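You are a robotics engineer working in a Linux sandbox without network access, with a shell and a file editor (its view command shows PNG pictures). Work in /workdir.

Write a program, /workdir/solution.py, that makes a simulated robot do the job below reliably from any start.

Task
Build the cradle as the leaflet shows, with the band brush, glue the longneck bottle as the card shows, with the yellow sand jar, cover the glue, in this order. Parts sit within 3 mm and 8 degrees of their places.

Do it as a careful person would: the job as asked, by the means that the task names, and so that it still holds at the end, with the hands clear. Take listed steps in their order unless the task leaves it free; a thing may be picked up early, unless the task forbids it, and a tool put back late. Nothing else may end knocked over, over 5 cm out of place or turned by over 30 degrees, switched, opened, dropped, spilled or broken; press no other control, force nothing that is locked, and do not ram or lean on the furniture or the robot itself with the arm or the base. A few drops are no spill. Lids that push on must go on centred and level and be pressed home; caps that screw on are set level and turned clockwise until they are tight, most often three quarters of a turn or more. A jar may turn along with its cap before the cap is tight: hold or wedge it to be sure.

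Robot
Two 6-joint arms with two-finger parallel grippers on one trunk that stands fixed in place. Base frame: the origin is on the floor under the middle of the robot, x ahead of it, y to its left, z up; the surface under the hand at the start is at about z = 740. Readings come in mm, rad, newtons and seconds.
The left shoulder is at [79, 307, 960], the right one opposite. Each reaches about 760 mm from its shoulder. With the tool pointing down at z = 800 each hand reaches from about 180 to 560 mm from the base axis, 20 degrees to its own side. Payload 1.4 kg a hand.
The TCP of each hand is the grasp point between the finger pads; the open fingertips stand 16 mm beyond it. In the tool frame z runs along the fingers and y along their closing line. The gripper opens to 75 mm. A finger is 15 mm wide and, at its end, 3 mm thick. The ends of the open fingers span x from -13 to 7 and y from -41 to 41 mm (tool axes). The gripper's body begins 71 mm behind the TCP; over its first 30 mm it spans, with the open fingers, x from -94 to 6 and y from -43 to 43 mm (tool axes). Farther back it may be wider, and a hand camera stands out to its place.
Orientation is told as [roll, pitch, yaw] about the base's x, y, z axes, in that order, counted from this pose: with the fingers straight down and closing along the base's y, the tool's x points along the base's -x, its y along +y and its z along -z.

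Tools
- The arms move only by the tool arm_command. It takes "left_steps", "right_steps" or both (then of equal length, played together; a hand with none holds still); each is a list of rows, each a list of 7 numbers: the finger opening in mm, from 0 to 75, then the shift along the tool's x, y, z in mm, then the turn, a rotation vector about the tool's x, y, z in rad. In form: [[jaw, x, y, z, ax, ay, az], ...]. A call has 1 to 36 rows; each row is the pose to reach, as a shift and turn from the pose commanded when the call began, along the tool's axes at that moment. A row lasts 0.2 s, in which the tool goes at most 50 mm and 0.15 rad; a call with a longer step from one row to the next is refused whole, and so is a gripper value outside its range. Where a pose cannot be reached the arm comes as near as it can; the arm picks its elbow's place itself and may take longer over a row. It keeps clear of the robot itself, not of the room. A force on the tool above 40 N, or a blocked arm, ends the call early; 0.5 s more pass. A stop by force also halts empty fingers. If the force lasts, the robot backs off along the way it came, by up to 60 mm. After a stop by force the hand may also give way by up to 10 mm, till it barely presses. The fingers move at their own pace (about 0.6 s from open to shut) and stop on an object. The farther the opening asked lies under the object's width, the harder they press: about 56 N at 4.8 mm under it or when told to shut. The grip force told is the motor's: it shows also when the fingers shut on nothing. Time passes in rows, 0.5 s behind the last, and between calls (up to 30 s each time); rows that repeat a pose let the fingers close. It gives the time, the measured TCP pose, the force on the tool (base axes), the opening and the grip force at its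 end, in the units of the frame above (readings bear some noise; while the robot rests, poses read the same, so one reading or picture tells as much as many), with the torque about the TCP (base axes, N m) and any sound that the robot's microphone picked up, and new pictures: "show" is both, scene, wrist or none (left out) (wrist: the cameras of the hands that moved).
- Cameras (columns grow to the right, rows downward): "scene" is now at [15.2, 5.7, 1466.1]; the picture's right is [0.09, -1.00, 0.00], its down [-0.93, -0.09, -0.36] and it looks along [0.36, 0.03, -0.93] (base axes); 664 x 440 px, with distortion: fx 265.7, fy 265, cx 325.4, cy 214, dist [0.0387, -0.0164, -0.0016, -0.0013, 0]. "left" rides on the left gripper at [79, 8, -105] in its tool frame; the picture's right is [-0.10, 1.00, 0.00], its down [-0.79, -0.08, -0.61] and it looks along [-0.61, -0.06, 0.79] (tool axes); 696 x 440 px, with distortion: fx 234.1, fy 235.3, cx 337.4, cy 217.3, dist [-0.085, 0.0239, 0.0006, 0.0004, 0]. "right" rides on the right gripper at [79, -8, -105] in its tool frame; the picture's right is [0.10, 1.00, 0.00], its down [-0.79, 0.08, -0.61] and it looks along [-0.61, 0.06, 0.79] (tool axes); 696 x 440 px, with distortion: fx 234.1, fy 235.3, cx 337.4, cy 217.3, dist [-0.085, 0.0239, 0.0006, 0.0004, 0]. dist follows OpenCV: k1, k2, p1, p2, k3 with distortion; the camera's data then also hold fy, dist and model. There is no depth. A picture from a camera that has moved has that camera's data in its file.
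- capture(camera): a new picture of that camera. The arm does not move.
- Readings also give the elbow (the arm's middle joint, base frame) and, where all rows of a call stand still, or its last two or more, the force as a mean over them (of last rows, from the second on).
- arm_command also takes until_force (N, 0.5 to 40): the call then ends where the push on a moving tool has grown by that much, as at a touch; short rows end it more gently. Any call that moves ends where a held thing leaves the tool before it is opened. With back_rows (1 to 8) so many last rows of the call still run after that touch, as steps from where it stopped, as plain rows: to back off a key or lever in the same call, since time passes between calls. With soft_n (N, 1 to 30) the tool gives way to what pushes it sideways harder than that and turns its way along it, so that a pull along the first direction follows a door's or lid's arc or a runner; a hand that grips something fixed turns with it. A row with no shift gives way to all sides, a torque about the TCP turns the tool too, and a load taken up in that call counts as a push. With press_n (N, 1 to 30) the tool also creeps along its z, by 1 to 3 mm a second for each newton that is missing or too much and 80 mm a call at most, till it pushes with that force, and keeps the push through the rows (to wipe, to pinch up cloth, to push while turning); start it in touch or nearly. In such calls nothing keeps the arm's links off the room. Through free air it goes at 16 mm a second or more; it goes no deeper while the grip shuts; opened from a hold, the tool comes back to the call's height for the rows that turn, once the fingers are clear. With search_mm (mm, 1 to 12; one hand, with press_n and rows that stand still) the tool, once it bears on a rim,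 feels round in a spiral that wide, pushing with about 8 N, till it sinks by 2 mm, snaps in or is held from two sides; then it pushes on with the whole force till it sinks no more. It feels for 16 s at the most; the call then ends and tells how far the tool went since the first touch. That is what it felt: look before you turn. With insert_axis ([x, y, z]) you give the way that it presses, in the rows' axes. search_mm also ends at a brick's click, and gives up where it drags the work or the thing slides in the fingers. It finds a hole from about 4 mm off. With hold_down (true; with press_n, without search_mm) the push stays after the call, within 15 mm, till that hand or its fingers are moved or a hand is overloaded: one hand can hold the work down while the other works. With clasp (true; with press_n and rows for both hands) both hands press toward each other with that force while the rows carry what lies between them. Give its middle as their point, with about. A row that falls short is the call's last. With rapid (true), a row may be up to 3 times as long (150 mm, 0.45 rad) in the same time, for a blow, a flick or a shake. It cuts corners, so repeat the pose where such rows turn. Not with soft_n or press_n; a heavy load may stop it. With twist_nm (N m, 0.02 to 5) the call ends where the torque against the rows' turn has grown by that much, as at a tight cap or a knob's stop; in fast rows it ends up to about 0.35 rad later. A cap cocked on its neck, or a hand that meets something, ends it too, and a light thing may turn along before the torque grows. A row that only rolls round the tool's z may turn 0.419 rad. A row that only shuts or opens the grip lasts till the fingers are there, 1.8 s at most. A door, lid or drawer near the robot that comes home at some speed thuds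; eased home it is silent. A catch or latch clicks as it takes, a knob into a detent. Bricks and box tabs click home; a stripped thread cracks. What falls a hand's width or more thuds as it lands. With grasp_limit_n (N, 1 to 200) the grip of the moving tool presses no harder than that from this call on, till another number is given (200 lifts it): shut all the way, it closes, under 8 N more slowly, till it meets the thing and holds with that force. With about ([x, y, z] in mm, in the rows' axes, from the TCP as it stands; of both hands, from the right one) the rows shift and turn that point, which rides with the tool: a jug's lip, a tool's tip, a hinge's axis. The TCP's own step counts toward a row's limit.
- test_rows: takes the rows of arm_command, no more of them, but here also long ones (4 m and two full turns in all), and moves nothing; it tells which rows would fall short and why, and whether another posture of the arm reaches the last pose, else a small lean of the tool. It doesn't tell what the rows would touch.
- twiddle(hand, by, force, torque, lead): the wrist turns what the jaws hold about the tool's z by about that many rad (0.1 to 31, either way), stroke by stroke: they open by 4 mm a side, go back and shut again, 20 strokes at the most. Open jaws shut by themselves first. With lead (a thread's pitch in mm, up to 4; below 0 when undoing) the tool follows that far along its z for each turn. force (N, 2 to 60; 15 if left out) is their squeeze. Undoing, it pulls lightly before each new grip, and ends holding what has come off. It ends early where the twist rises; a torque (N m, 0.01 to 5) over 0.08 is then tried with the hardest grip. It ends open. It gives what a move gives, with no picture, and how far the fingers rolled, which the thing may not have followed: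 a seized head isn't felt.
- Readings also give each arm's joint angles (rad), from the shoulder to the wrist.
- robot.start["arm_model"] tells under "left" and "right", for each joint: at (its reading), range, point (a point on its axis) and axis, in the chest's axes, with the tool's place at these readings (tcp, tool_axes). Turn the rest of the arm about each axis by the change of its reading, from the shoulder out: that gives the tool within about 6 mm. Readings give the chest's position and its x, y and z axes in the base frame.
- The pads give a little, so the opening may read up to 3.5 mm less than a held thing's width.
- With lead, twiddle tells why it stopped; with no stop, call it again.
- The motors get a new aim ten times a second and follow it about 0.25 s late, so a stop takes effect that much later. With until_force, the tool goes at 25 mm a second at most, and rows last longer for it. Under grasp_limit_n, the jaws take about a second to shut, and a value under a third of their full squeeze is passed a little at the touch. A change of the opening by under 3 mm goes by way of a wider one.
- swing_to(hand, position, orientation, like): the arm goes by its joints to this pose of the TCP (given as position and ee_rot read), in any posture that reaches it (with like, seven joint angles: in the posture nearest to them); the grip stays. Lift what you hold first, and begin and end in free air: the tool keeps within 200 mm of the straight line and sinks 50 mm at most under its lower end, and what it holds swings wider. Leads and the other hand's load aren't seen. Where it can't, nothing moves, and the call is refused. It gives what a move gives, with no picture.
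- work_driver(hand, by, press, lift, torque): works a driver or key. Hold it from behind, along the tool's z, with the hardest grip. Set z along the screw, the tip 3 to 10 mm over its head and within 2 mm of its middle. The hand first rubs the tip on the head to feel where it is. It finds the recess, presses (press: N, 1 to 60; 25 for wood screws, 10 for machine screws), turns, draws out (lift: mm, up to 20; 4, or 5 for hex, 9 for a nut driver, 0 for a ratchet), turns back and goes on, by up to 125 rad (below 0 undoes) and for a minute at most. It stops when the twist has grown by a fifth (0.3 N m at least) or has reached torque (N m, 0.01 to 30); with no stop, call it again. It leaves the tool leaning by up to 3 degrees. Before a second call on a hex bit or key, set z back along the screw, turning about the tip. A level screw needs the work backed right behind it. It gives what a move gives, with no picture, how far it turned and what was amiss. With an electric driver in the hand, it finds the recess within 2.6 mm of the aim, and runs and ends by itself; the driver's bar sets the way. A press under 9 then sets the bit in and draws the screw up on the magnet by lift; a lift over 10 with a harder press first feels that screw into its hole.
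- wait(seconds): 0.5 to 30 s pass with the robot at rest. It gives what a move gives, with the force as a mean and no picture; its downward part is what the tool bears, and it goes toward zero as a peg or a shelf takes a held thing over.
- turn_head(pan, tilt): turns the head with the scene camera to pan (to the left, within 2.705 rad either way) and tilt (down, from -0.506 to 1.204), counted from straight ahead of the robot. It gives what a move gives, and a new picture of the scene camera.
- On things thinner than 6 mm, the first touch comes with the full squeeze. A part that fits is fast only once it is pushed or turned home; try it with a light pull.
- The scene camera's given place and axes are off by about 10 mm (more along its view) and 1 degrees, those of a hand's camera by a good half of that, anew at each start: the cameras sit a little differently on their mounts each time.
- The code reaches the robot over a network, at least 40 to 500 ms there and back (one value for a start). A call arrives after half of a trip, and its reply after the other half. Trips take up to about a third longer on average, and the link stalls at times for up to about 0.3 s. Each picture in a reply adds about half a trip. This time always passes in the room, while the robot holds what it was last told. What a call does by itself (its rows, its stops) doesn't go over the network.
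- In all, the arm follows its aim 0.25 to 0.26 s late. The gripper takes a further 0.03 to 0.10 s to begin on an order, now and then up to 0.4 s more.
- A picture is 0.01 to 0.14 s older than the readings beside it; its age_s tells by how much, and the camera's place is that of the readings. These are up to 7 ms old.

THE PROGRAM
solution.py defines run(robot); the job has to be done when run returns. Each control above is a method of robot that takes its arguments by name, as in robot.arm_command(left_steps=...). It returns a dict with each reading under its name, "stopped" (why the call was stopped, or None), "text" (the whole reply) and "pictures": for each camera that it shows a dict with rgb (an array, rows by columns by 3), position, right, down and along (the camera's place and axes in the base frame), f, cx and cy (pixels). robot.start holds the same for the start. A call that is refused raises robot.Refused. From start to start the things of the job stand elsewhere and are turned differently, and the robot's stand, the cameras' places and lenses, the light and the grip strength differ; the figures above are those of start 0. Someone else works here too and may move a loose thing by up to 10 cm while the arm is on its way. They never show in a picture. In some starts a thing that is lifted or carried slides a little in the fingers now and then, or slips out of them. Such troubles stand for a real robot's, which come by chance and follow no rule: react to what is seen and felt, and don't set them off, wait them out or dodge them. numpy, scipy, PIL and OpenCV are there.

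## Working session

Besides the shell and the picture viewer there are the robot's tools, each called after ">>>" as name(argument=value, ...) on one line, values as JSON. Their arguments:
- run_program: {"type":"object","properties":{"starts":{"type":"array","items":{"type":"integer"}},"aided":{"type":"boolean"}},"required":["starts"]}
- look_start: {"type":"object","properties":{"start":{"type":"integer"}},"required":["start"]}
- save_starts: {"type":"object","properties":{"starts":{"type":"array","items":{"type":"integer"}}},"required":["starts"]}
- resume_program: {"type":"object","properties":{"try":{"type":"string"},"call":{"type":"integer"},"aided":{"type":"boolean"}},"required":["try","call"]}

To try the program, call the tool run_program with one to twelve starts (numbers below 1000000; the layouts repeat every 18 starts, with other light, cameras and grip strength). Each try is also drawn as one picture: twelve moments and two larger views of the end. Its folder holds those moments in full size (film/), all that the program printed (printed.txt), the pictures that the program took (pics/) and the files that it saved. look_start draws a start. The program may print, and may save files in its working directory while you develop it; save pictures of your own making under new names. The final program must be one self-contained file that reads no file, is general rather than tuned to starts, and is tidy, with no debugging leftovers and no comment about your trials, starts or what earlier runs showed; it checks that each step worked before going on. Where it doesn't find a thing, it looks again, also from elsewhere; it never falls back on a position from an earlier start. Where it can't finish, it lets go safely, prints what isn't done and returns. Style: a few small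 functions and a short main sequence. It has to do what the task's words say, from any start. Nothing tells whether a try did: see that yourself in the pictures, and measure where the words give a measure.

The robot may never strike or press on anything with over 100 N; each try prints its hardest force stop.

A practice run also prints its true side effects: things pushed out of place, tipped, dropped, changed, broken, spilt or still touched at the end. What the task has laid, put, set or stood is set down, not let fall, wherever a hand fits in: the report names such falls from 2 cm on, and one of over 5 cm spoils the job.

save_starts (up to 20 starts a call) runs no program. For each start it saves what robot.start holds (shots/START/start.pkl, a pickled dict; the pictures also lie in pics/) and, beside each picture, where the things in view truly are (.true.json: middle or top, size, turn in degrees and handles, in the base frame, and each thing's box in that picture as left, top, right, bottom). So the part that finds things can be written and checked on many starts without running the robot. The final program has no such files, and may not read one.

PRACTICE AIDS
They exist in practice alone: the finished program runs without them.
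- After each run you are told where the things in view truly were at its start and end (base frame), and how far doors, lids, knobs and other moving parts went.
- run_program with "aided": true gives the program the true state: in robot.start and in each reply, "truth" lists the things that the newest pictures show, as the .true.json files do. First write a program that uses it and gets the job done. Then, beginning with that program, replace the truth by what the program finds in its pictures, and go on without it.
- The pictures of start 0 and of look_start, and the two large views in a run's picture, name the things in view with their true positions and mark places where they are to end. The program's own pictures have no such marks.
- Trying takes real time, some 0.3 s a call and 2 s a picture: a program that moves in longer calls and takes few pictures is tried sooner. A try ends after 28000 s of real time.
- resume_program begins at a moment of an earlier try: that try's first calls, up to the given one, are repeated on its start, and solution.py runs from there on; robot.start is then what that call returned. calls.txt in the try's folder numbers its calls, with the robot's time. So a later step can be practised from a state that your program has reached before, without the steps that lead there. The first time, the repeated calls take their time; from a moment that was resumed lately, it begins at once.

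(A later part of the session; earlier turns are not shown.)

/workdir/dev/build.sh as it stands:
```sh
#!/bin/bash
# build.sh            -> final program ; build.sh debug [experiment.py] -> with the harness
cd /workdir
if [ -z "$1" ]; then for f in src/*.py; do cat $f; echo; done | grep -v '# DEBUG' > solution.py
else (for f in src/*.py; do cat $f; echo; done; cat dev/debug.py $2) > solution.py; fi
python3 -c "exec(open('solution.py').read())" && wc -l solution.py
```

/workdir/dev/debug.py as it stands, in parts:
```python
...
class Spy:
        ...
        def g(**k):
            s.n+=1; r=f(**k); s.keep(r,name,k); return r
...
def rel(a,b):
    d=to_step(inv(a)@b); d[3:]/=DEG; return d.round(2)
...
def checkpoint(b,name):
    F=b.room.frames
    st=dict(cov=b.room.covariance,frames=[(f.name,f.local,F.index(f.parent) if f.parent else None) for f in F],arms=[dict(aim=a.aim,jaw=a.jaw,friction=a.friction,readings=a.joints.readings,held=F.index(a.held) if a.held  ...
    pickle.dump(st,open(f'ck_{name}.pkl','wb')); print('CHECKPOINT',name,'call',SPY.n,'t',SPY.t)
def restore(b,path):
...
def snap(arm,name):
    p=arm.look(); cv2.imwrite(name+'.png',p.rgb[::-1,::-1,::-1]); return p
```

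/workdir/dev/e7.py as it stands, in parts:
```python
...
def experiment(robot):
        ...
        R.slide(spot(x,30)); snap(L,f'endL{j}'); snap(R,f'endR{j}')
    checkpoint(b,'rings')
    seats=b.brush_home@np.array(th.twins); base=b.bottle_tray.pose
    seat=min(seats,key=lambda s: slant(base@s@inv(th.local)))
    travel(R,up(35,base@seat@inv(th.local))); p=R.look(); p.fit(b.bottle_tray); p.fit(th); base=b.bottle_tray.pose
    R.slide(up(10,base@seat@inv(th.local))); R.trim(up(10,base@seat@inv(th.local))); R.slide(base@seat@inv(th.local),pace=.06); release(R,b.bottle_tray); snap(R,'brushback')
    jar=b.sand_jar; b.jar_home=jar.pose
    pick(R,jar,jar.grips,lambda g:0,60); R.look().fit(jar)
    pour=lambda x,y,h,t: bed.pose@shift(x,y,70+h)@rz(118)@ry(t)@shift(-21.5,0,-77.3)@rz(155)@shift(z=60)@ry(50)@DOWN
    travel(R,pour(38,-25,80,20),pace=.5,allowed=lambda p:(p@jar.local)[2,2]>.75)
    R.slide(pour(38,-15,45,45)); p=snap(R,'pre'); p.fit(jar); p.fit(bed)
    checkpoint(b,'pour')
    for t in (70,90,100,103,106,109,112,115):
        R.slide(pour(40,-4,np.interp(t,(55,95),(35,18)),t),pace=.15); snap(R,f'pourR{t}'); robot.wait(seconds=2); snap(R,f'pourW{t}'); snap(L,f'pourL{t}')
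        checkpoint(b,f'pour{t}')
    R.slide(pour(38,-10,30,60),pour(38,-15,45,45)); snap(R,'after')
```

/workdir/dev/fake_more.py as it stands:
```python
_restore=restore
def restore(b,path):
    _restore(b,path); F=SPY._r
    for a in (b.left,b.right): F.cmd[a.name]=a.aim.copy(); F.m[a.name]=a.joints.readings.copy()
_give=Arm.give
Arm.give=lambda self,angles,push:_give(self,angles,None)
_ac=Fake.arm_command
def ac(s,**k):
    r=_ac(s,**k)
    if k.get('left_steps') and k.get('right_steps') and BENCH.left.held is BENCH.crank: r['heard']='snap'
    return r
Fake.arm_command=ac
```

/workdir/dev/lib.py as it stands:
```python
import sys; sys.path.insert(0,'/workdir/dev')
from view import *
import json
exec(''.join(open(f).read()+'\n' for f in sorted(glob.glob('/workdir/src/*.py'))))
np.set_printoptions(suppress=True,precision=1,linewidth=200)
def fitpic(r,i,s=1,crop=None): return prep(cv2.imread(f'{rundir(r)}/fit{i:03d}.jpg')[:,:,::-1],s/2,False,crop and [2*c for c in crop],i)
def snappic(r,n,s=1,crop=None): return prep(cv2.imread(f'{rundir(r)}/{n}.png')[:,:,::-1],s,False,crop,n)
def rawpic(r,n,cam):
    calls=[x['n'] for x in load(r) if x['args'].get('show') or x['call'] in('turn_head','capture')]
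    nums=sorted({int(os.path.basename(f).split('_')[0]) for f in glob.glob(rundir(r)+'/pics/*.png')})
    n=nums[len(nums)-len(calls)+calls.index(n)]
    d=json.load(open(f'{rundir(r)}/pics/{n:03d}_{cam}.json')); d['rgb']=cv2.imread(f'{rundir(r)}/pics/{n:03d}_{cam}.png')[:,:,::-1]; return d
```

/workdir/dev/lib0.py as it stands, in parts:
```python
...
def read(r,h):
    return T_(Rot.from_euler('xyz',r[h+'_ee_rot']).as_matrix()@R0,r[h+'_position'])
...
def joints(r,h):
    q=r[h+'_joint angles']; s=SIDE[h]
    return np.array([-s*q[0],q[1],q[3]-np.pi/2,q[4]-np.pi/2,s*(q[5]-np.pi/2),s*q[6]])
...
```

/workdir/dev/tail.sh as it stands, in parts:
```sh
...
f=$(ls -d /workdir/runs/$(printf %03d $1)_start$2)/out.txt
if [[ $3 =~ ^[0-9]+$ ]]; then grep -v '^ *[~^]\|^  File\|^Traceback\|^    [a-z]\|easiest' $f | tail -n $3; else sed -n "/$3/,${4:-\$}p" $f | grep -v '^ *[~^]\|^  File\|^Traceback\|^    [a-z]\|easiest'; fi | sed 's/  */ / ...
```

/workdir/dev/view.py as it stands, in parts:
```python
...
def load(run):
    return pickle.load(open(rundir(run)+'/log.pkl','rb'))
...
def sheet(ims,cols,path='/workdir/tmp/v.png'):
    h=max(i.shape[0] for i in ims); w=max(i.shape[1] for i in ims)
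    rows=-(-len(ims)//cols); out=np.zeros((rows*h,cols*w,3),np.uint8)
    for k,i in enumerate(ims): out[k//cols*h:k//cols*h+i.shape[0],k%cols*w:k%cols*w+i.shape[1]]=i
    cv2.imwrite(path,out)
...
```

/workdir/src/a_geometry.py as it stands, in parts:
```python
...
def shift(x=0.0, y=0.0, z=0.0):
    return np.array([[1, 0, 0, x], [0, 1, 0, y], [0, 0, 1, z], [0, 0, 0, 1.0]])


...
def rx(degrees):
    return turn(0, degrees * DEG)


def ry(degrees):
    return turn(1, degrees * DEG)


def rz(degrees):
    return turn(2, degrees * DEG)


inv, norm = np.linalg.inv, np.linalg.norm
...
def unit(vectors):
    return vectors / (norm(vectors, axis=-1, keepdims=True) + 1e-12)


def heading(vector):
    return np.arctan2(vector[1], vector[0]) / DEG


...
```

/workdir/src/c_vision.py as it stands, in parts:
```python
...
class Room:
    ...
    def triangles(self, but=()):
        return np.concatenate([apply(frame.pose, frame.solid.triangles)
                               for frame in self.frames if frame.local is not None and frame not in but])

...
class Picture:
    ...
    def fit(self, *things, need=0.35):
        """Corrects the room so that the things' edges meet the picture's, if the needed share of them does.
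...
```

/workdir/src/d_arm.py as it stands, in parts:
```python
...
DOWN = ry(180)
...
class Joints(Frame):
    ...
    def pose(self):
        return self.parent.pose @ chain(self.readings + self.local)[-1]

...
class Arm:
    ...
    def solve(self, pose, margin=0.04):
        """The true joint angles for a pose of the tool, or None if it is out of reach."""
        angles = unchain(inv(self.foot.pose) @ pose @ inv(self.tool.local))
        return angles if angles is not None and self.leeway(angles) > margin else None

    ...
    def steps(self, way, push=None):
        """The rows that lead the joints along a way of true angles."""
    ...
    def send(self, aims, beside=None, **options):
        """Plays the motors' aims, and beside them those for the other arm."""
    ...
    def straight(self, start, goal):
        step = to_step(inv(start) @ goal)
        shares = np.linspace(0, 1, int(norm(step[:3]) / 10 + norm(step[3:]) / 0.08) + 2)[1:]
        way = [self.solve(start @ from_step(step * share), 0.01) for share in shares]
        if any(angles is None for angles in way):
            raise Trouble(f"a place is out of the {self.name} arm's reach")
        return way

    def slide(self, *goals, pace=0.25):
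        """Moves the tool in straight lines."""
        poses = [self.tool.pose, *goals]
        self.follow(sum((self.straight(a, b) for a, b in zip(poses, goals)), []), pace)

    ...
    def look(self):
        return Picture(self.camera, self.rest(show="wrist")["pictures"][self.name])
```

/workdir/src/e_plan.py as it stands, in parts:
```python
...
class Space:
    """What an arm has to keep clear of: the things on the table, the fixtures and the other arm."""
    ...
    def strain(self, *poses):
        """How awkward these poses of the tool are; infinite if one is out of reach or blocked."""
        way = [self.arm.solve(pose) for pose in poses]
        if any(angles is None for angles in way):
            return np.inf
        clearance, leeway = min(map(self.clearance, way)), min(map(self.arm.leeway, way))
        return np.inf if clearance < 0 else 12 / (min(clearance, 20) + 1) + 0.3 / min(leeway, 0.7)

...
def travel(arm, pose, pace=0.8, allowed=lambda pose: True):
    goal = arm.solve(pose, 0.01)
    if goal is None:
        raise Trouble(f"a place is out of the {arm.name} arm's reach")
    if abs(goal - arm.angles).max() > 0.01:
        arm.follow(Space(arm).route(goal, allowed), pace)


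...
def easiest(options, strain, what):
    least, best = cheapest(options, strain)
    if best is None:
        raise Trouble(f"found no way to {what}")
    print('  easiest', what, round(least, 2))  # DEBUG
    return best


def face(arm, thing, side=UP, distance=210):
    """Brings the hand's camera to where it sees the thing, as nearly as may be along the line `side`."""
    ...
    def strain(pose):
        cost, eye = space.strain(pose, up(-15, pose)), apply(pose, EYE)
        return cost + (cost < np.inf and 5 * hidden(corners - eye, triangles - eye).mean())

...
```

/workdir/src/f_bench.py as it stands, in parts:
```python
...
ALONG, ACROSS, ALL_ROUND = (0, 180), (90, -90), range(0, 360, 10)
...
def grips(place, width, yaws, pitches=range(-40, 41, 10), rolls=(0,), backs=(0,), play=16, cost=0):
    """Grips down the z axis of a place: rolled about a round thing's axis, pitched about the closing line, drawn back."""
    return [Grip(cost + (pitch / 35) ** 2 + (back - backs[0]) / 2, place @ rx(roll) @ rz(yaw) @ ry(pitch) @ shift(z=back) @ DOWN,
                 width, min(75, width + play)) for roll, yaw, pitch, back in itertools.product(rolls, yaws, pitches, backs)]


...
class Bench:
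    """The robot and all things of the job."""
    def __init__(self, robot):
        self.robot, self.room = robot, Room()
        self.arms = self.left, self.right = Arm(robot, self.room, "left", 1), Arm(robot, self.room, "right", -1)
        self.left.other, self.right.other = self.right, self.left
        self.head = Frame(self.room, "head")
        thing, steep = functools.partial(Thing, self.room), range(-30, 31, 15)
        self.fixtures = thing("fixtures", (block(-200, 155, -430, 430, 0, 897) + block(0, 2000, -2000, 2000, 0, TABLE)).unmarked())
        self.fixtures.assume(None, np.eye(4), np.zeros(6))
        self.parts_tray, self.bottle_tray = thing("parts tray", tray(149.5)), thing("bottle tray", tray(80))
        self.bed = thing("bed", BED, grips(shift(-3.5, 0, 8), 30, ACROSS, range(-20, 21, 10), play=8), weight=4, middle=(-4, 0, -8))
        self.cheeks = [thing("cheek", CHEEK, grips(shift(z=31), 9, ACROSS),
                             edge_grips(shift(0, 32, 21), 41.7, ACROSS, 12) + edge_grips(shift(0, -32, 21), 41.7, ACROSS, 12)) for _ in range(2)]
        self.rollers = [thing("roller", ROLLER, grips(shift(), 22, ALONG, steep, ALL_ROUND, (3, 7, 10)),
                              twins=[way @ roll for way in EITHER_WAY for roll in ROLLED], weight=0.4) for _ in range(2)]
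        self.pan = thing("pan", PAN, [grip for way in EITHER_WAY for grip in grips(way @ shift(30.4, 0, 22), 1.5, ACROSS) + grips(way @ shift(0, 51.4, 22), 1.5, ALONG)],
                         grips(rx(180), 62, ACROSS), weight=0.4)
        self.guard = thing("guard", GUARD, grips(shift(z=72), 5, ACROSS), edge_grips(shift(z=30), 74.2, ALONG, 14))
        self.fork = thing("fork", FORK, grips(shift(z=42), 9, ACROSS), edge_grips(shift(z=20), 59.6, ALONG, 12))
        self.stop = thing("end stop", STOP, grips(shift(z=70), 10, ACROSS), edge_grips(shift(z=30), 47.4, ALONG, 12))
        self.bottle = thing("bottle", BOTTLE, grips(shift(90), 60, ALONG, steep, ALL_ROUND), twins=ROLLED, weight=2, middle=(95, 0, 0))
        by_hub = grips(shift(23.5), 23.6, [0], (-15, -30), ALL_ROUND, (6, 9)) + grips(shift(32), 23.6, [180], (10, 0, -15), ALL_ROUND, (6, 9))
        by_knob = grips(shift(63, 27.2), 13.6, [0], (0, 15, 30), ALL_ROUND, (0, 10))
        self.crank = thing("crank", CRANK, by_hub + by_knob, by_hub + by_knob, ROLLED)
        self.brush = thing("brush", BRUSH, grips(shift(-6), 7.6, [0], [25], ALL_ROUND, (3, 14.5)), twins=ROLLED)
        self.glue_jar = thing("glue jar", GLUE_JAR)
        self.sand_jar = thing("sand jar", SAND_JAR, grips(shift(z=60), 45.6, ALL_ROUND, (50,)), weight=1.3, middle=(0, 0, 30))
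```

```bash
cd /workdir && cat > dev/s1.py <<'EOF'
def experiment(robot):
    b=Bench(robot); L=b.left; R=b.right; bed=b.bed
    restore(b,'/workdir/runs/013_start23/ck_built.pkl')
    jar=b.sand_jar
    for X,Y,yaw in ((383,24,56),(360,0,70),(383,0,85)):
        bed.local=shift(X,Y,756)@rz(yaw); print(yaw)
        kp=lambda a,lean,p: bed.pose@shift(149.7,0,53)@rx(-a)@shift(z=27.2)@rx(a-lean)@ry(p)@DOWN
        r0=L.joints.readings; tri=b.room.triangles(but=(jar,R.tool,L.tool))
        jar.parent,jl=R.tool,jar.local; R.held=jar
        for p in (-65,-55,-45,-30,30,40,50):
            jar.local=inv(shift(z=56)@ry(p)@DOWN); sps=[]
            for a,l in ((0,10),(-90,10),(90,55)):
                L.joints.readings=L.solve(kp(a,l,25),-1)-L.joints.local; sps.append(Space(R,[],46))
            for H in (18,30,45):
                out=[]
                for psi in range(-45,46,15):
                    for phi in range(-180,180,15):
                        P=[bed.pose@shift(40,0,53+17+h)@rz(phi)@ry(t)@shift(-21.5,0,-77.3)@rz(psi+180*(p>0))@inv(jar.local) for t,h in ((125,H),(100,H),(70,H+30))]
                        c=sps[0].strain(*P)
                        if c<np.inf and (c:=max(s.strain(*P) for s in sps))<6: out.append((round(c,1),psi,phi))
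                out.sort(); seen={}
                for o in out: seen.setdefault(o[2],tuple(map(float,o)))
                print(' ',p,H,list(seen.values())[:7])
        jar.parent,jar.local=None,jl; R.held=None; L.joints.readings=r0
EOF
dev/build.sh debug dev/s1.py && time python3 dev/fake.py 5 | sed 's/np.float64//g; s/\.0\b//g; s/, /,/g' | grep -v '\[\]'; python3 - <<'EOF'
import json
for n in range(18):
    T={t['name']:t for t in json.load(open(f'/workdir/tmp/true{n}.json'))}
    print(n,*[k.split()[-2][:4]+str([int(v) for v in T[k]['centre'][:2]]).replace(' ','') for k in ('cradle bed','yellow sand jar','glue jar','cradle parts tray','bottle and brush tray','crank cork') if k in T])
EOF
```

```text
1314 solution.py
######## layout 5
56
  -65 18 [(2.2,15,-105),(2.3,30,-90),(3,45,-75),(3.6,15,-120)]
  -65 30 [(1.5,30,-90),(1.6,15,-105),(2,45,-75),(3.5,15,-120),(5.1,-15,90),(5.6,0,105)]
  -65 45 [(1.4,30,-90),(1.5,30,-105),(1.9,45,-75),(2.6,-15,90),(3.4,15,-120),(5.6,-30,75)]
  -55 18 [(2.8,15,-105),(4.3,30,-90)]
  -55 30 [(1.9,15,-105),(3.7,45,-90),(5.1,0,-120)]
  -55 45 [(1.9,15,-105),(3.3,45,-90),(3.6,0,105),(4.4,0,-120)]
  40 18 [(1.7,-15,105),(1.8,-15,120),(2.3,-30,90),(2.8,30,-120),(2.9,-15,135),(2.9,30,-135)]
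  40 30 [(1.4,-15,120),(1.6,30,-120),(1.7,-30,105),(2,-15,135),(2.1,-30,90),(2.4,30,-135)]
  40 45 [(1.4,-15,120),(1.5,-30,105),(1.5,30,-120),(2.1,-30,90),(2.3,30,-135),(2.5,-15,135)]
  50 18 [(1.2,-30,105),(1.4,-30,120),(1.5,-30,135),(1.6,-30,90),(2,30,-135),(2.3,30,-120),(2.6,45,-105)]
  50 30 [(1,-30,105),(1.1,-30,120),(1.3,30,-120),(1.4,-45,90),(1.6,-30,135),(1.6,45,-105),(1.9,30,-135)]
  50 45 [(1,-30,105),(1.2,-30,120),(1.3,30,-120),(1.4,-45,90),(1.5,45,-105),(1.8,30,-135),(2.2,-15,135)]
70
  -65 18 [(2.1,15,-120),(2.4,30,-105),(2.9,45,-90),(5.2,-15,75)]
  -65 30 [(1.5,30,-105),(1.9,15,-120),(2,45,-90),(4.3,0,90),(4.9,-15,75)]
  -65 45 [(1.4,30,-105),(1.9,15,-120),(1.9,45,-90),(4.1,-15,90),(4.7,15,-135),(5.8,-30,75)]
  -55 18 [(4.5,30,-105)]
  -55 30 [(2.6,30,-105),(3.6,15,-120)]
  -55 45 [(2.2,30,-105),(2.4,15,-120)]
  40 18 [(2,-15,90),(3.1,30,-135),(3.6,-15,105),(4.4,-15,120),(4.9,-15,135)]
  40 30 [(1.6,-15,105),(1.9,-15,90),(2.2,-15,120),(2.5,30,-135),(3,-15,135),(3.5,-30,75)]
  40 45 [(1.4,-15,105),(1.8,-15,120),(1.9,-15,90),(2.3,30,-135),(3.1,-15,135),(4.1,-30,75)]
  50 18 [(1.2,-15,105),(1.3,-30,90),(1.7,-30,120),(1.7,-30,135),(1.9,-30,75),(2,30,-135),(2.4,45,-120)]
  50 30 [(1.1,-30,90),(1.2,-30,105),(1.4,-30,120),(1.5,45,-120),(1.7,-30,75),(1.8,-30,135),(2,30,-135)]
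  50 45 [(1.1,-30,90),(1.1,-30,105),(1.2,-15,120),(1.5,-45,75),(1.5,45,-120),(1.7,30,-135),(2.2,-15,135)]
85
  -65 30 [(2.8,45,-105),(3.3,30,-120)]
  -65 45 [(1.8,30,-120),(2.1,45,-105),(2.8,15,-135)]
  -55 45 [(3.5,30,-120)]
  40 18 [(1.9,-15,75),(2,-15,90),(2.5,-15,105),(3.4,-15,120),(4.4,-15,135)]
  40 30 [(1.5,-15,90),(1.9,-15,105),(2.4,-15,75),(2.5,-15,120),(2.8,-15,135)]
  40 45 [(1.4,-15,90),(1.7,-15,105),(2,-15,120),(2.6,-30,75),(3,-15,135)]
  50 18 [(1.2,-15,90),(1.3,-15,105),(1.4,-30,75),(1.5,-30,135),(1.7,-30,120),(1.8,45,-135)]
  50 30 [(1.1,-15,90),(1.2,-30,75),(1.2,-15,105),(1.4,-30,120),(1.6,-30,135),(1.7,45,-135)]
  50 45 [(1,-15,90),(1.1,-15,105),(1.2,-30,75),(1.2,-15,120),(2.1,45,-135),(2.3,-30,135)]
END calls 0 t 0 cpu 16
0 crad[345,105] sand[211,71] glue[210,-257] part[339,411] brus[392,-196] cran[363,-313]
1 crad[445,55] sand[345,-189] glue[308,-347] part[433,374] brus[515,-255] cran[460,-443]
2 crad[395,55] sand[255,152] glue[313,-310] part[389,375] brus[465,-255] cran[342,-397]
3 crad[345,55] sand[279,-207] glue[231,-332] part[335,380] brus[414,-255] cran[330,-379]
4 crad[395,-45] sand[275,-272] glue[290,-436] part[381,285] brus[465,-355] cran[373,-478]
5 crad[387,42] sand[387,-176] glue[315,-280] part[418,349] brus[515,-255] cran[355,-425]
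6 crad[422,85] sand[317,-174] glue[321,-343] part[444,348] brus[515,-222] cran[467,-426]
7 crad[495,5] sand[360,-198] glue[389,-383] part[499,328] brus[552,-329] cran[618,-130]
8 crad[480,-145] sand[313,-168] glue[369,-522] part[417,188] brus[515,-455] cran[324,-432]
9 crad[495,105] sand[404,-148] glue[403,-302] part[479,432] brus[575,-208] cran[621,-25]
10 crad[480,117] sand[347,-18] glue[411,-293] part[466,377] brus[558,-256] cran[481,-364]
11 crad[495,55] sand[396,-244] glue[405,-354] part[485,385] brus[555,-253] cran[508,-366]
12 crad[495,55] sand[410,-163] glue[398,-285] part[469,373] brus[557,-259] cran[360,-66]
13 crad[494,-45] sand[349,-212] glue[409,-314] part[488,290] brus[574,-309] cran[493,-481]
14 crad[486,-5] sand[390,-270] glue[411,-370] part[496,279] brus[562,-290] cran[429,-460]
15 crad[495,-95] sand[339,-96] glue[372,-491] part[484,224] cran[652,-200]
16 crad[321,59] sand[276,-169] glue[223,-299] part[325,347] brus[417,-245] cran[312,-428]
17 crad[395,55] sand[276,-247] glue[277,-344] part[371,387] brus[465,-255] cran[367,-203]
real	0m16.096s
user	0m16.206s
sys	0m0.070s
```

```bash
cd /workdir && python3 - <<'EOF'
p='src/f_bench.py'; s=open(p).read()
s=s.replace('''grips(shift(z=60), 45.6, ALL_ROUND, (50,))''','''grips(shift(z=57), 45.6, ALL_ROUND, (-60, 42, 50))''')
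open(p,'w').write(s)
p='dev/e7.py'; s=open(p).read()
s=s[:s.index("    pour=lambda")]+'''    jar.local=jar.local@rz(heading(inv(jar.local)[:,1])-90); print('grip',rel(np.eye(4),inv(jar.local)@DOWN))
    pourp=lambda way,x,y,h,t: bed.pose@shift(x,0,70+h)@rz(way[0])@shift(y)@ry(t)@shift(-21.5,0,-77.3)@rz(way[1])@inv(jar.local)
    sp=Space(R)
    way=easiest([(0,(a,c)) for a in (-120,-105,-90,120) for c in range(0,360,15)],lambda w:sp.strain(*[pourp(w,40,0,h,t) for t,h in ((125,22),(100,22),(70,50))]),'pour'); print(way)
    b.way=np.array(way); pour=lambda *a: pourp(way,*a)
    travel(R,pour(38,-25,90,45),pace=.5,allowed=lambda p:(p@jar.local)[2,2]>.4)
    R.slide(pour(38,-10,45,75)); p=snap(R,'pre'); p.fit(jar); p.fit(bed)
    checkpoint(b,'pour')
    for t in (90,100,103,106,109,112,115,118):
        R.slide(pour(40,-4,22,t),pace=.15); snap(R,f'pourR{t}'); robot.wait(seconds=2); snap(R,f'pourW{t}'); snap(L,f'pourL{t}')
        checkpoint(b,f'pour{t}')
    R.slide(pour(38,-10,45,75)); snap(R,'after')
'''
open(p,'w').write(s)
EOF
dev/build.sh debug dev/e7.py && time python3 dev/fake.py 5 | tail -18 | grep -v CHECK| cut -c1-200
```

```text
1353 solution.py
tip [46.32 -0.1  -1.47]
  easiest grip the sand jar 4.9
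  easiest come near the sand jar -6.73
  easiest grip the sand jar 4.9
grip [ -0.74   0.29  57.47  -0.1  -59.62   0.05]
  easiest pour 2.11
(-105, 15)
END calls 191 t 316.2499999999991 cpu 5
real	0m4.860s
user	0m5.245s
sys	0m0.104s
```

>>> resume_program(try="013_start23", call=332, aided=true)

```text
start 23: the program ran to its end; ended at 1117 s after 211 calls; force stops 0; side effects: cradle crank is still touched; picture: runs/016_start23/film.png
truly, at the start (base frame, mm): cradle bed middle [387.0, 42.0, 748.0], turned 87.0 degrees; roller cheek middle [489.0, 447.0, 767.0], turned -87.0 degrees; roller cheek middle [491.0, 392.0, 767.0], turned -87.0 degrees; rubber roller middle [311.0, 406.0, 762.0], turned -48.0 degrees; rubber roller middle [365.0, 409.0, 762.0], turned -48.0 degrees; end stop middle [494.0, 337.0, 789.0], turned -87.0 degrees; neck fork middle [497.0, 277.0, 780.0], turned -87.0 degrees; catch pan middle [349.0, 278.0, 757.0], turned -87.0 degrees; sand guard middle [413.0, 411.0, 794.0], turned -87.0 degrees; longneck bottle middle [543.0, -253.0, 779.0], turned 106.0 degrees; crank cork middle [355.0, -425.0, 751.0], turned 106.0 degrees; band brush middle [470.0, -212.0, 765.0], turned 90.0 degrees; yellow sand jar middle [387.0, -175.0, 779.0], turned 75.0 degrees; glue jar middle [315.0, -280.0, 787.0], turned 110.0 degrees; cradle parts tray middle [418.0, 349.0, 761.0], turned -87.0 degrees; bottle and brush tray middle [515.0, -255.0, 761.0], turned -90.0 degrees
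truly, at the end (base frame, mm): cradle bed middle [383.0, 24.0, 748.0], turned 56.0 degrees; roller cheek middle [318.0, -74.0, 767.0], turned -124.0 degrees; roller cheek middle [370.0, 4.0, 767.0], turned -124.0 degrees; rubber roller middle [324.0, -21.0, 776.0], turned 146.0 degrees; end stop middle [308.0, -89.0, 789.0], turned -124.0 degrees; neck fork middle [433.0, 98.0, 780.0], turned -124.0 degrees; catch pan middle [407.0, 59.0, 757.0], turned -124.0 degrees; sand guard middle [353.0, 95.0, 794.0], turned 56.0 degrees; longneck bottle middle [377.0, 14.0, 809.0], turned 146.0 degrees; crank cork middle [447.0, 133.0, 817.0], turned 146.0 degrees; band brush middle [469.0, -212.0, 765.0], turned 90.0 degrees; yellow sand jar middle [372.0, 96.0, 880.0], turned -29.0 degrees; cradle parts tray middle [418.0, 349.0, 761.0], turned -87.0 degrees; bottle cradle leaflet middle [757.0, 84.0, 873.0], turned -75.0 degrees; glue jar middle [315.0, -280.0, 787.0], turned 110.0 degrees; bottle and brush tray middle [514.0, -255.0, 761.0], turned -90.0 degrees
```

```bash
cd /workdir && grep -v '^  fit\|easiest' runs/016_start23/out.txt | sed 's/array//g; s/  */ /g; s/[(),]//g' | cut -c1-150 | tr '\n' ' ' | sed 's/ knob/\nknob/g; s/CHECKPOINT/CK/g'; python3 -c "
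exec(open('dev/lib.py').read())
sheet([snappic(16,n,.66) for n in ('pourR100','pourW106','pourR112','pourW118','pourL118','after')],3)
"
```

```text
knob [141.  12.4 23.3] 28 [117.  5.3 10. ] 28 [-20.2 -0.4 0. ] [ 89.3 -0.1 -29. ] CK over call 26 t 761.0 
knob [145.5 27.1 5.5] 79 [122.  12.3 1. ] 85 [-14.4 -0.1 0. ] [ 89.3 -0.1 -28. ] tip [34.59 6.27 -0.31] 
knob [146.4 21.1 -17.7] 130 [122.8 9.3 -9. ] 134 [-14.4 -0.1 0. ] [ 89.3 -0.1 -29. ] tip [34.93 6.56 -0.96] 
knob [146.6 0.3 -27.1] 179 [123.1 -0.2 -13. ] -179 [-13.9 -0.9 0. ] [ 89.3 -0.1 -28. ] tip [35.76 8.13 -0.66] 
knob [146.9 -20.7 -18.8] -132 [123.5 -9.6 -9. ] -133 [-13.9 -0.9 0. ] [ 89.3 -0.1 -28. ] tip [35.81 9.07 -1.69] 
knob [147.3 -27.8 0.4] -89 [123.5 -13.2 -1. ] -94 [-13. -0.3 0. ] [ 89.3 -0.1 -28. ] tip [35.78 9.71 -2.15] 
knob [147.6 -18.9 20.2] -43 [124.3 -9.  8. ] -48 [-13. -0.3 0. ] [ 89.3 -0.1 -28. ] tip [34.93 10.84 -3.82] 
knob [148.5 1.  27. ] 2 [124.5 -0.4 11. ] -2 [-12.5 -1.2 0. ] [ 89.3 -0.1 -28. ] tip [34.99 11.24 -3.82] 
knob [148.9 21.9 15.5] 55 [125.  9.6 6. ] 58 [-11.6 -0.6 0. ] [ 89.3 -0.1 -28. ] tip [48.95 4.6 -0.78] 
knob [149.5 26.1 -8.7] 109 [126.1 11.5 -4. ] 109 [-11.6 -0.6 0. ] [ 89.3 -0.1 -29. ] tip [49.09 6.61 -2.11] 
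knob [149.6 9.3 -25.7] 160 [125.3 3.7 -12. ] 163 [-11.6 -0.6 0. ] [ 89.3 -0.1 -28. ] tip [48.83 7.98 -3.57] 
knob [149.5 -14.8 -23.5] -148 [125.4 -7.1 -11. ] -147 [-11.6 -0.6 0. ] [ 89.3 -0.1 -28. ] tip [48.11 8.54 -5.4 ] 
knob [149.6 -27.2 -5.3] -101 [125.7 -12.9 -3. ] -103 [-11.6 -0.6 0. ] [ 89.3 -0.1 -28. ] tip [48.05 9.81 -6.39] 
knob [149.7 -22.7 15.5] -56 [126.  -11.5 6. ] -62 [-11.1 -1.4 0. ] [ 89.3 -0.1 -28. ] tip [47.06 10.16 -8.1 ] 
knob [149.7 -4.  25.8] -9 [126.2 -2.9 11. ] -15 [-11.6 -0.6 0. ] [ 89.3 -0.1 -28. ] tip [46.85 10.58 -9.08] CK rings call 144 t 985.4 grip [ -0.67 -0.22 56.55 -0.42 -59.26 0.24] -105 15 CK pour call 169 t 1041.8 CK pour90 call 174 t 1052.3 CK pour100 call 179 t 1061.3 CK pour103 call 184 t 1069.3 CK pour106 call 189 t 1077.6 CK pour109 call 194 t 1085.8 CK pour112 call 199 t 1093.9 CK pour115 call 204 t 1102.0 CK pour118 call 209 t 1110.1 END calls 211 t 1116.8 cpu 13 
```

View /workdir/tmp/v.png

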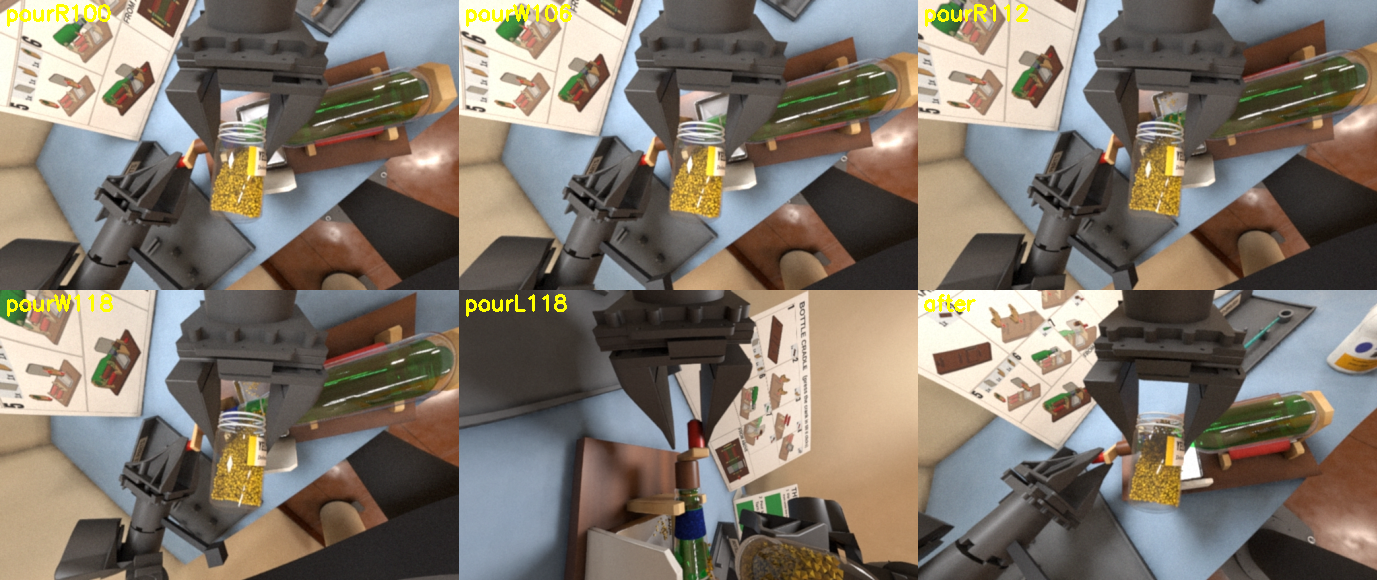

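```bash
cd /workdir && python3 -c "
exec(open('dev/lib.py').read())
c=(280,320,400,440)
sheet([snappic(16,n,2.9,c) for n in ('dipped','ringR00','ringR03','ringR06','endR0','ringR13','endR1','endL0','endL1')]+[snappic(16,n,2.9,(290,320,410,440)) for n in ('pourL112','pourL118')]+[snappic(16,'pourW118',2.9,(300,130,420,250))],4)
"
```

```text
(no output)
```

View /workdir/tmp/v.png

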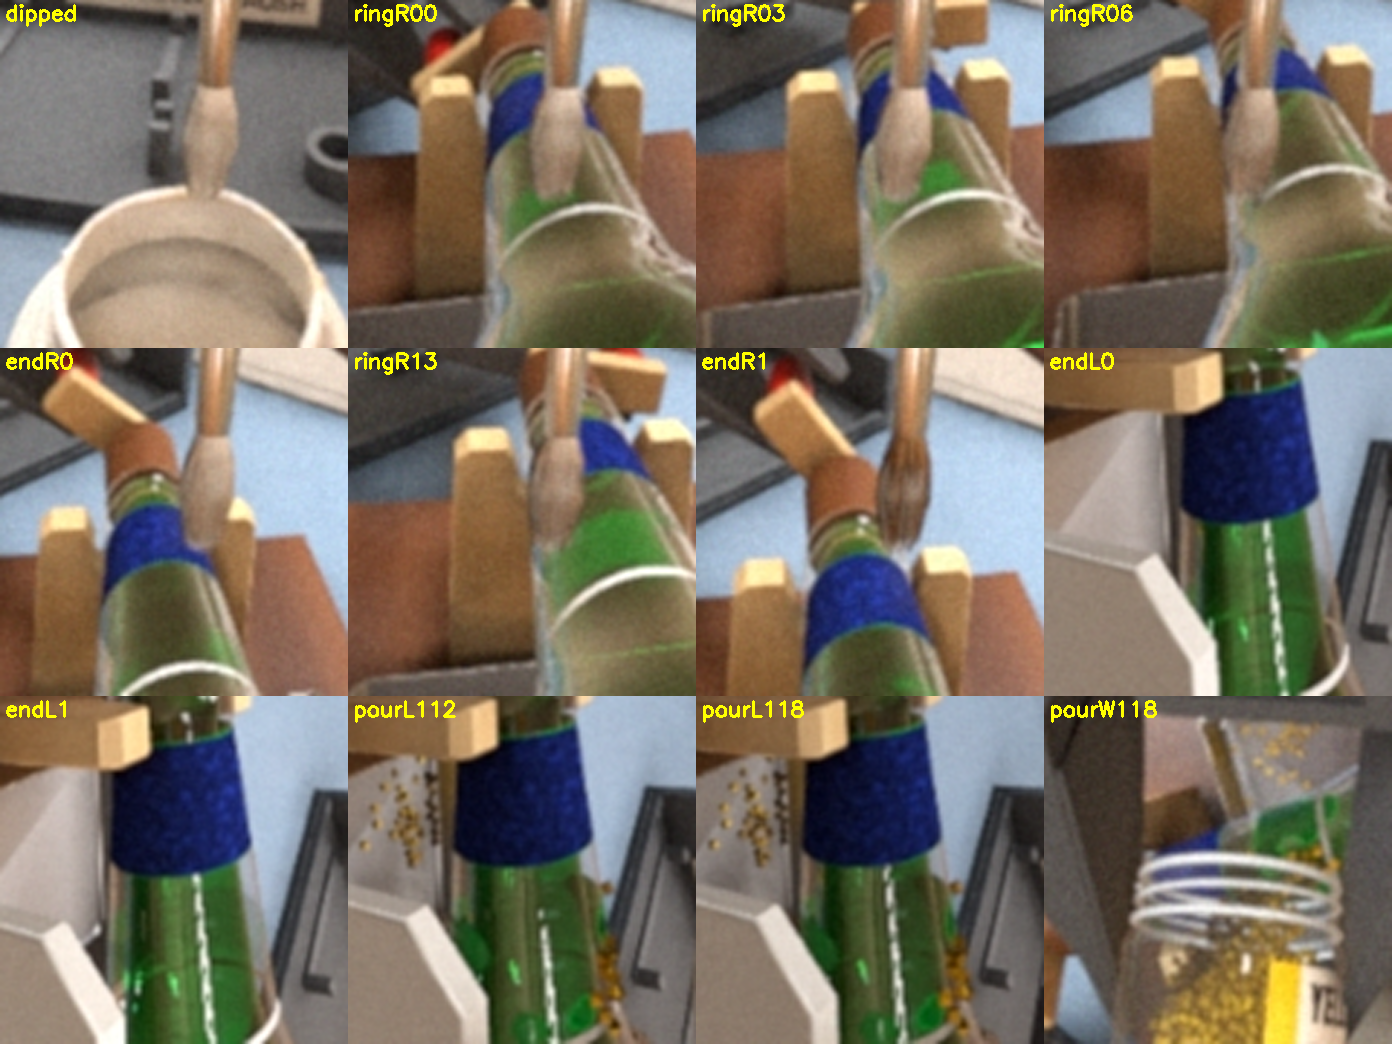

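```bash
cd /workdir && python3 -c "
exec(open('dev/lib.py').read())
L=load(16); print([t for t in L[-1]['truth'] if 'jar' in t['name'] or 'longn' in t['name']])
im=cv2.imread('runs/016_start23/film.png'); print(im.shape)
cv2.imwrite('tmp/v.png',im[-520:])
"; grep 'sand jar' runs/016_start23/out.txt | cut -c1-130; tail -3 runs/016_start23/printed.txt
```

```text
[{'name': 'longneck bottle', 'centre': [377.0, 14.0, 809.0], 'size': [60.0, 60.0, 228.0], 'yaw': 146.0, 'tilt': 90, 'foot_top_z': [766.0, 852.0]}, {'name': 'yellow sand jar', 'centre': [372.0, 96.0, 880.0], 'size': [47.0, 47.0, 78.0], 'yaw': -29.0, 'tilt': 75, 'foot_top_z': [845.0, 915.0]}, {'name': 'glue jar', 'centre': [315.0, -280.0, 787.0], 'size': [67.0, 67.0, 94.0], 'yaw': 110.0, 'tilt': 0, 'foot_top_z': [740.0, 833.0]}]
(1000, 1280, 3)
  easiest grip the sand jar 4.93
  easiest come near the sand jar -6.73
  fit50 [157 t=1013] sand jar 1 0.69  moved [-2.2 -0.3  0.4  0.   0.1 -0.1] truth [-1.9  3.8 -0. ]
  fit51 [157 t=1013] sand jar 1 0.67  moved [-0.1  0.   0.  -0.   0.1 -0. ] truth [-1.9  3.7 -0. ]
  fit52 [157 t=1013] sand jar 1 0.63  moved [-3.6 -0.5  2.4  0.7  0.3  0.6] truth [-1.9  7.4 -2.4]
  fit53 [157 t=1013] sand jar 1 0.67  moved [-0.3  0.   0.  -0.   0.5 -0.4] truth [-1.8  3.8 -0. ]
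  easiest grip the sand jar 4.91
  fit54 [159 t=1017] sand jar 1 0.54  moved [-0.5  0.5  1.4  0.   0.  -0. ] truth [-1.7  4.  -0. ]
  fit55 [161 t=1021] sand jar 1 0.40  moved [-0.2 -0.6 -1.4  0.  -0.   0. ] truth [-1.7  4.1 -0. ]
  fit56 [166 t=1028] sand jar 1 0.54  moved [-0.3  0.8  1.3  0.1 -0.1 -0. ] truth [-2.   4.3 -0.5]
  fit57 [169 t=1042] sand jar 1 0.49  moved [ 0.1 -0.1 -0.  -0.1 -0.2 -0.1] truth [-0.3  0.4 -1.3]
```

View /workdir/tmp/v.png

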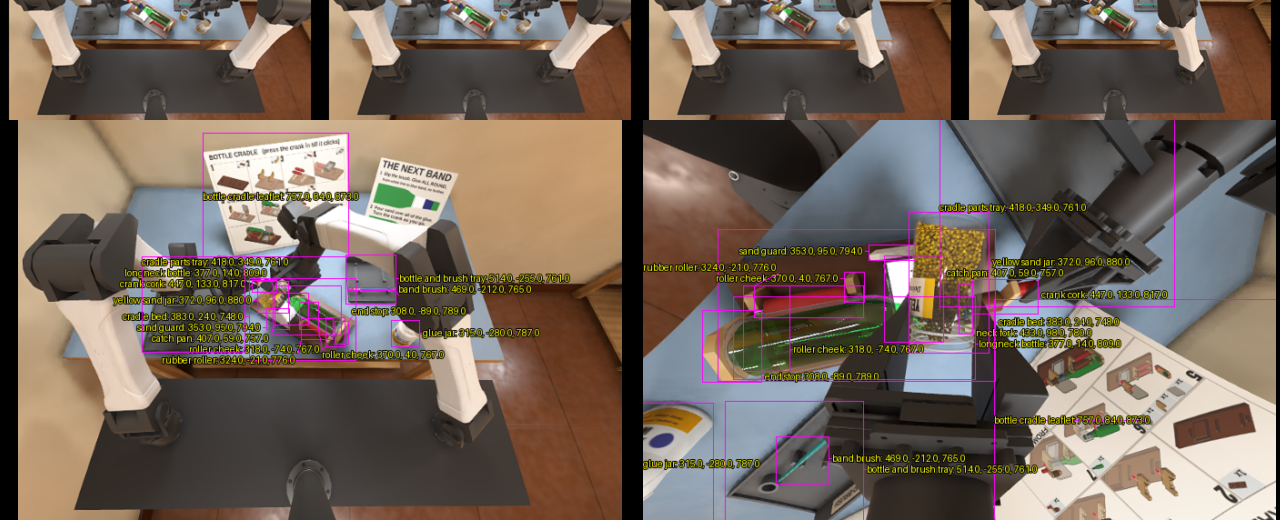

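```bash
cd /workdir && tail -4 runs/016_start23/calls.txt | cut -c1-150; python3 -c "
exec(open('dev/lib.py').read())
c=(295,130,425,340)
sheet([snappic(16,n,1.5,c) for n in ('pourW103','pourW106','pourR109','pourW109','pourR112','pourW115','pourW118')]+[snappic(16,n,1.5,(285,260,415,440)) for n in ('pourL100','pourL103','pourL106','pourL109','pourL112','pourL115','pourL118')],7)
"
```

```text
540 1108.9 s arm_command
541 1110.1 s arm_command
542 1115.8 s arm_command
543 1116.8 s arm_command
```

View /workdir/tmp/v.png

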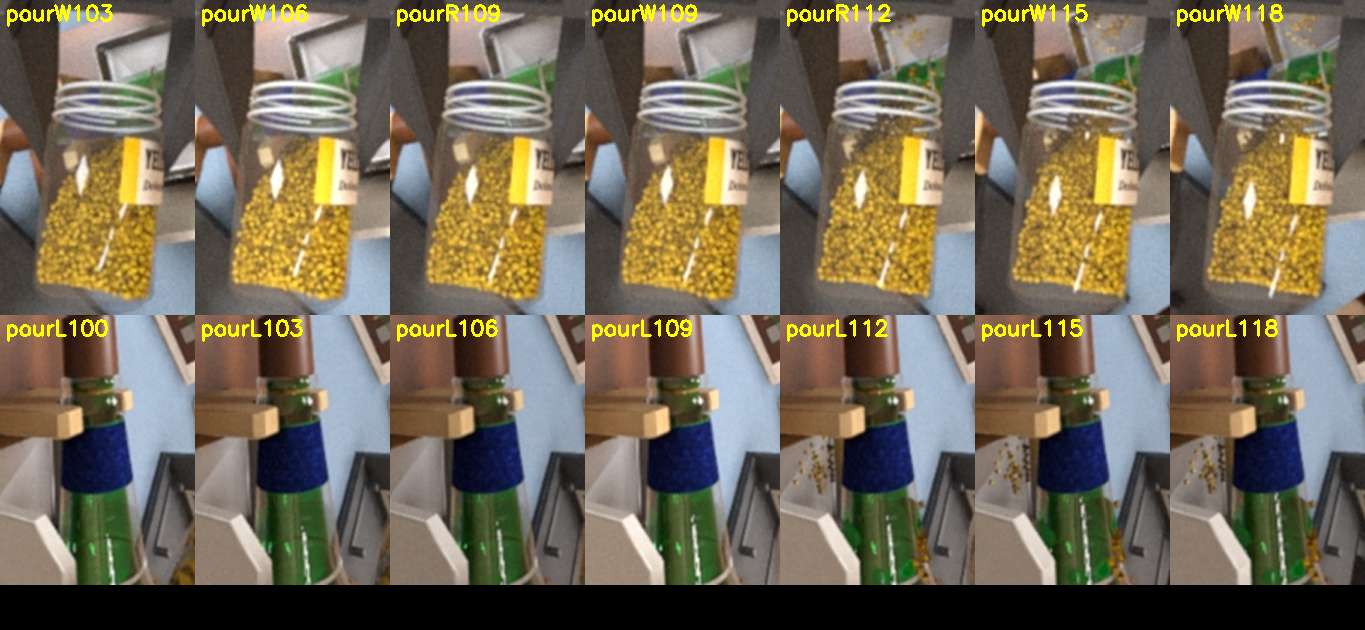

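```bash
cd /workdir && python3 -c "
exec(open('dev/lib.py').read())
c=(315,165,415,335)
N=('pre','pourR90','pourW90','pourR100','pourW100','pourW103','pourW106','pourW109','pourR112','pourW112','pourR115','pourW115','pourR118','pourW118','after')
I=[snappic(16,n,1,c).astype(float) for n in N]
def hp(i): g=i[90:150,15:70].mean(2); g=g-cv2.GaussianBlur(g,(0,0),3); return g/g.std()
print([(b,round((hp(x)*hp(y)).mean(),2)) for b,x,y in zip(N[1:],I,I[1:])])
print([[t['tilt'] for t in r['truth'] if 'sand jar' in t['name']] for r in load(16)[169:] if r['call']=='wait'])
sheet([snappic(16,n,2.3,c) for n in ('pourW90','pourW100','pourW109','pourW112','pourW115','pourW118')],6)
" | sed 's/np.float64//g'
```

```text
[('pourR90', (0.04)), ('pourW90', (0.98)), ('pourR100', (-0.03)), ('pourW100', (0.88)), ('pourW103', (0.85)), ('pourW106', (0.8)), ('pourW109', (0.83)), ('pourR112', (0.31)), ('pourW112', (0.94)), ('pourR115', (0.87)), ('pourW115', (0.98)), ('pourR118', (0.86)), ('pourW118', (0.98)), ('after', (0.35))]
[[90], [100], [103], [106], [109], [112], [115], [118]]
```

View /workdir/tmp/v.png

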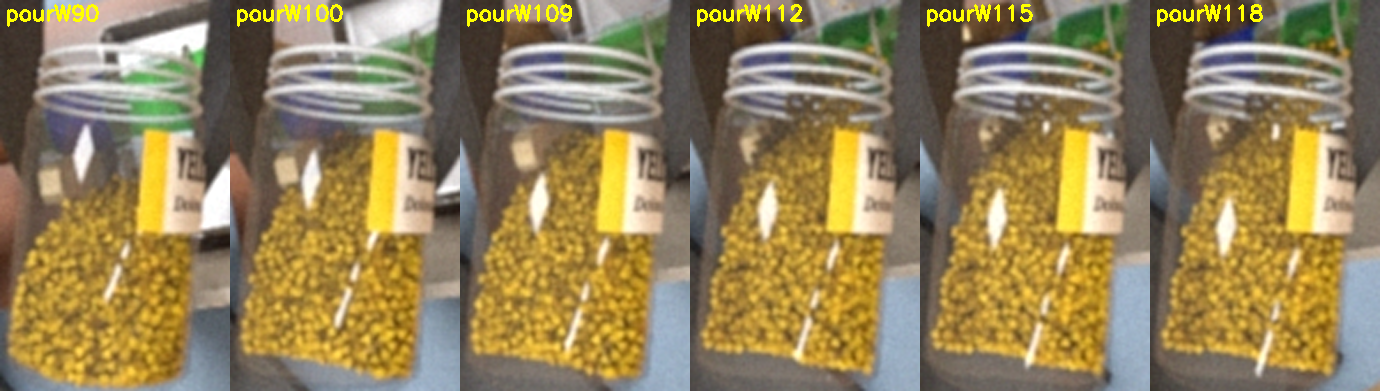

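```bash
cd /workdir && python3 -c "
exec(open('dev/lib.py').read())
c=(285,325,385,440)
sheet([snappic(16,n,3.5,c) for n in ('pourL109','pourL112','pourL115','pourL118')],4)
"
```

```text
(no output)
```

View /workdir/tmp/v.png

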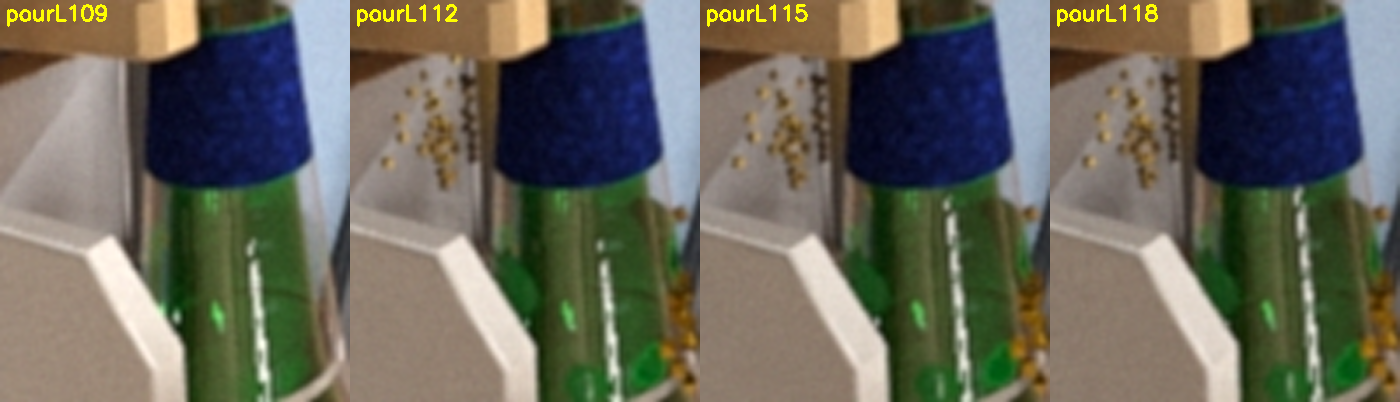

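```bash
cd /workdir
python3 - <<'EOF'
s=open('/workdir/dev/e7.py').read()
open('/workdir/dev/e7lib.py','w').write(s[:s.index('def experiment')])
EOF
cat > dev/e8.py <<'EOF'
def experiment(robot):
    b=Bench(robot); L=b.left; R=b.right; bed=b.bed; jar=b.sand_jar
    restore(b,'/workdir/runs/016_start23/ck_pour.pkl'); way=b.way
    pour=lambda x,y,h,t: bed.pose@shift(x,0,70+h)@rz(way[0])@shift(y)@ry(t)@shift(-21.5,0,-77.3)@rz(way[1])@inv(jar.local)
    L.slide(L.tool.pose@shift(z=-50)); L.jaw=75
    face(L,b.pan,unit(bed.pose[:3,:3]@(1,-.6,.8)),170); L.look().fit(bed)
    n=[0]
    def both(label): n[0]+=1; snap(R,f'R{n[0]}'); snap(L,f'L{n[0]}'); print(n[0],label,[t['tilt'] for t in TRUTH['now'] if 'sand jar' in t['name']])
    def shake(t,dx=0,dy=0,dh=0,dt=0,rows=10):
        R.send(R.steps([R.solve(pour(44+s*dx,-4+s*dy,25+s*dh,t+s*dt)) for s in [1,-1]*(rows//2)+[0,0]])); both((t,dx,dy,dh,dt))
    R.slide(pour(44,-4,25,100),pace=.3); both(100)
    R.slide(pour(44,-4,25,104),pace=.15); both(104)
    shake(104,dx=3); shake(104,dx=7); shake(104,dh=4); shake(104,dy=3); shake(104,dy=6)
    for t in (106,108,110,112,114,116): shake(t,dy=6)
EOF
cat dev/e7lib.py dev/e8.py > tmp/e.py; dev/build.sh debug tmp/e.py && python3 dev/fake.py 5 | tail -3 | cut -c1-200
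```

```text
1329 solution.py
12 (114, 0, 6, 0, 0) [0]
13 (116, 0, 6, 0, 0) [0]
END calls 42 t 74.70000000000005 cpu 2
```

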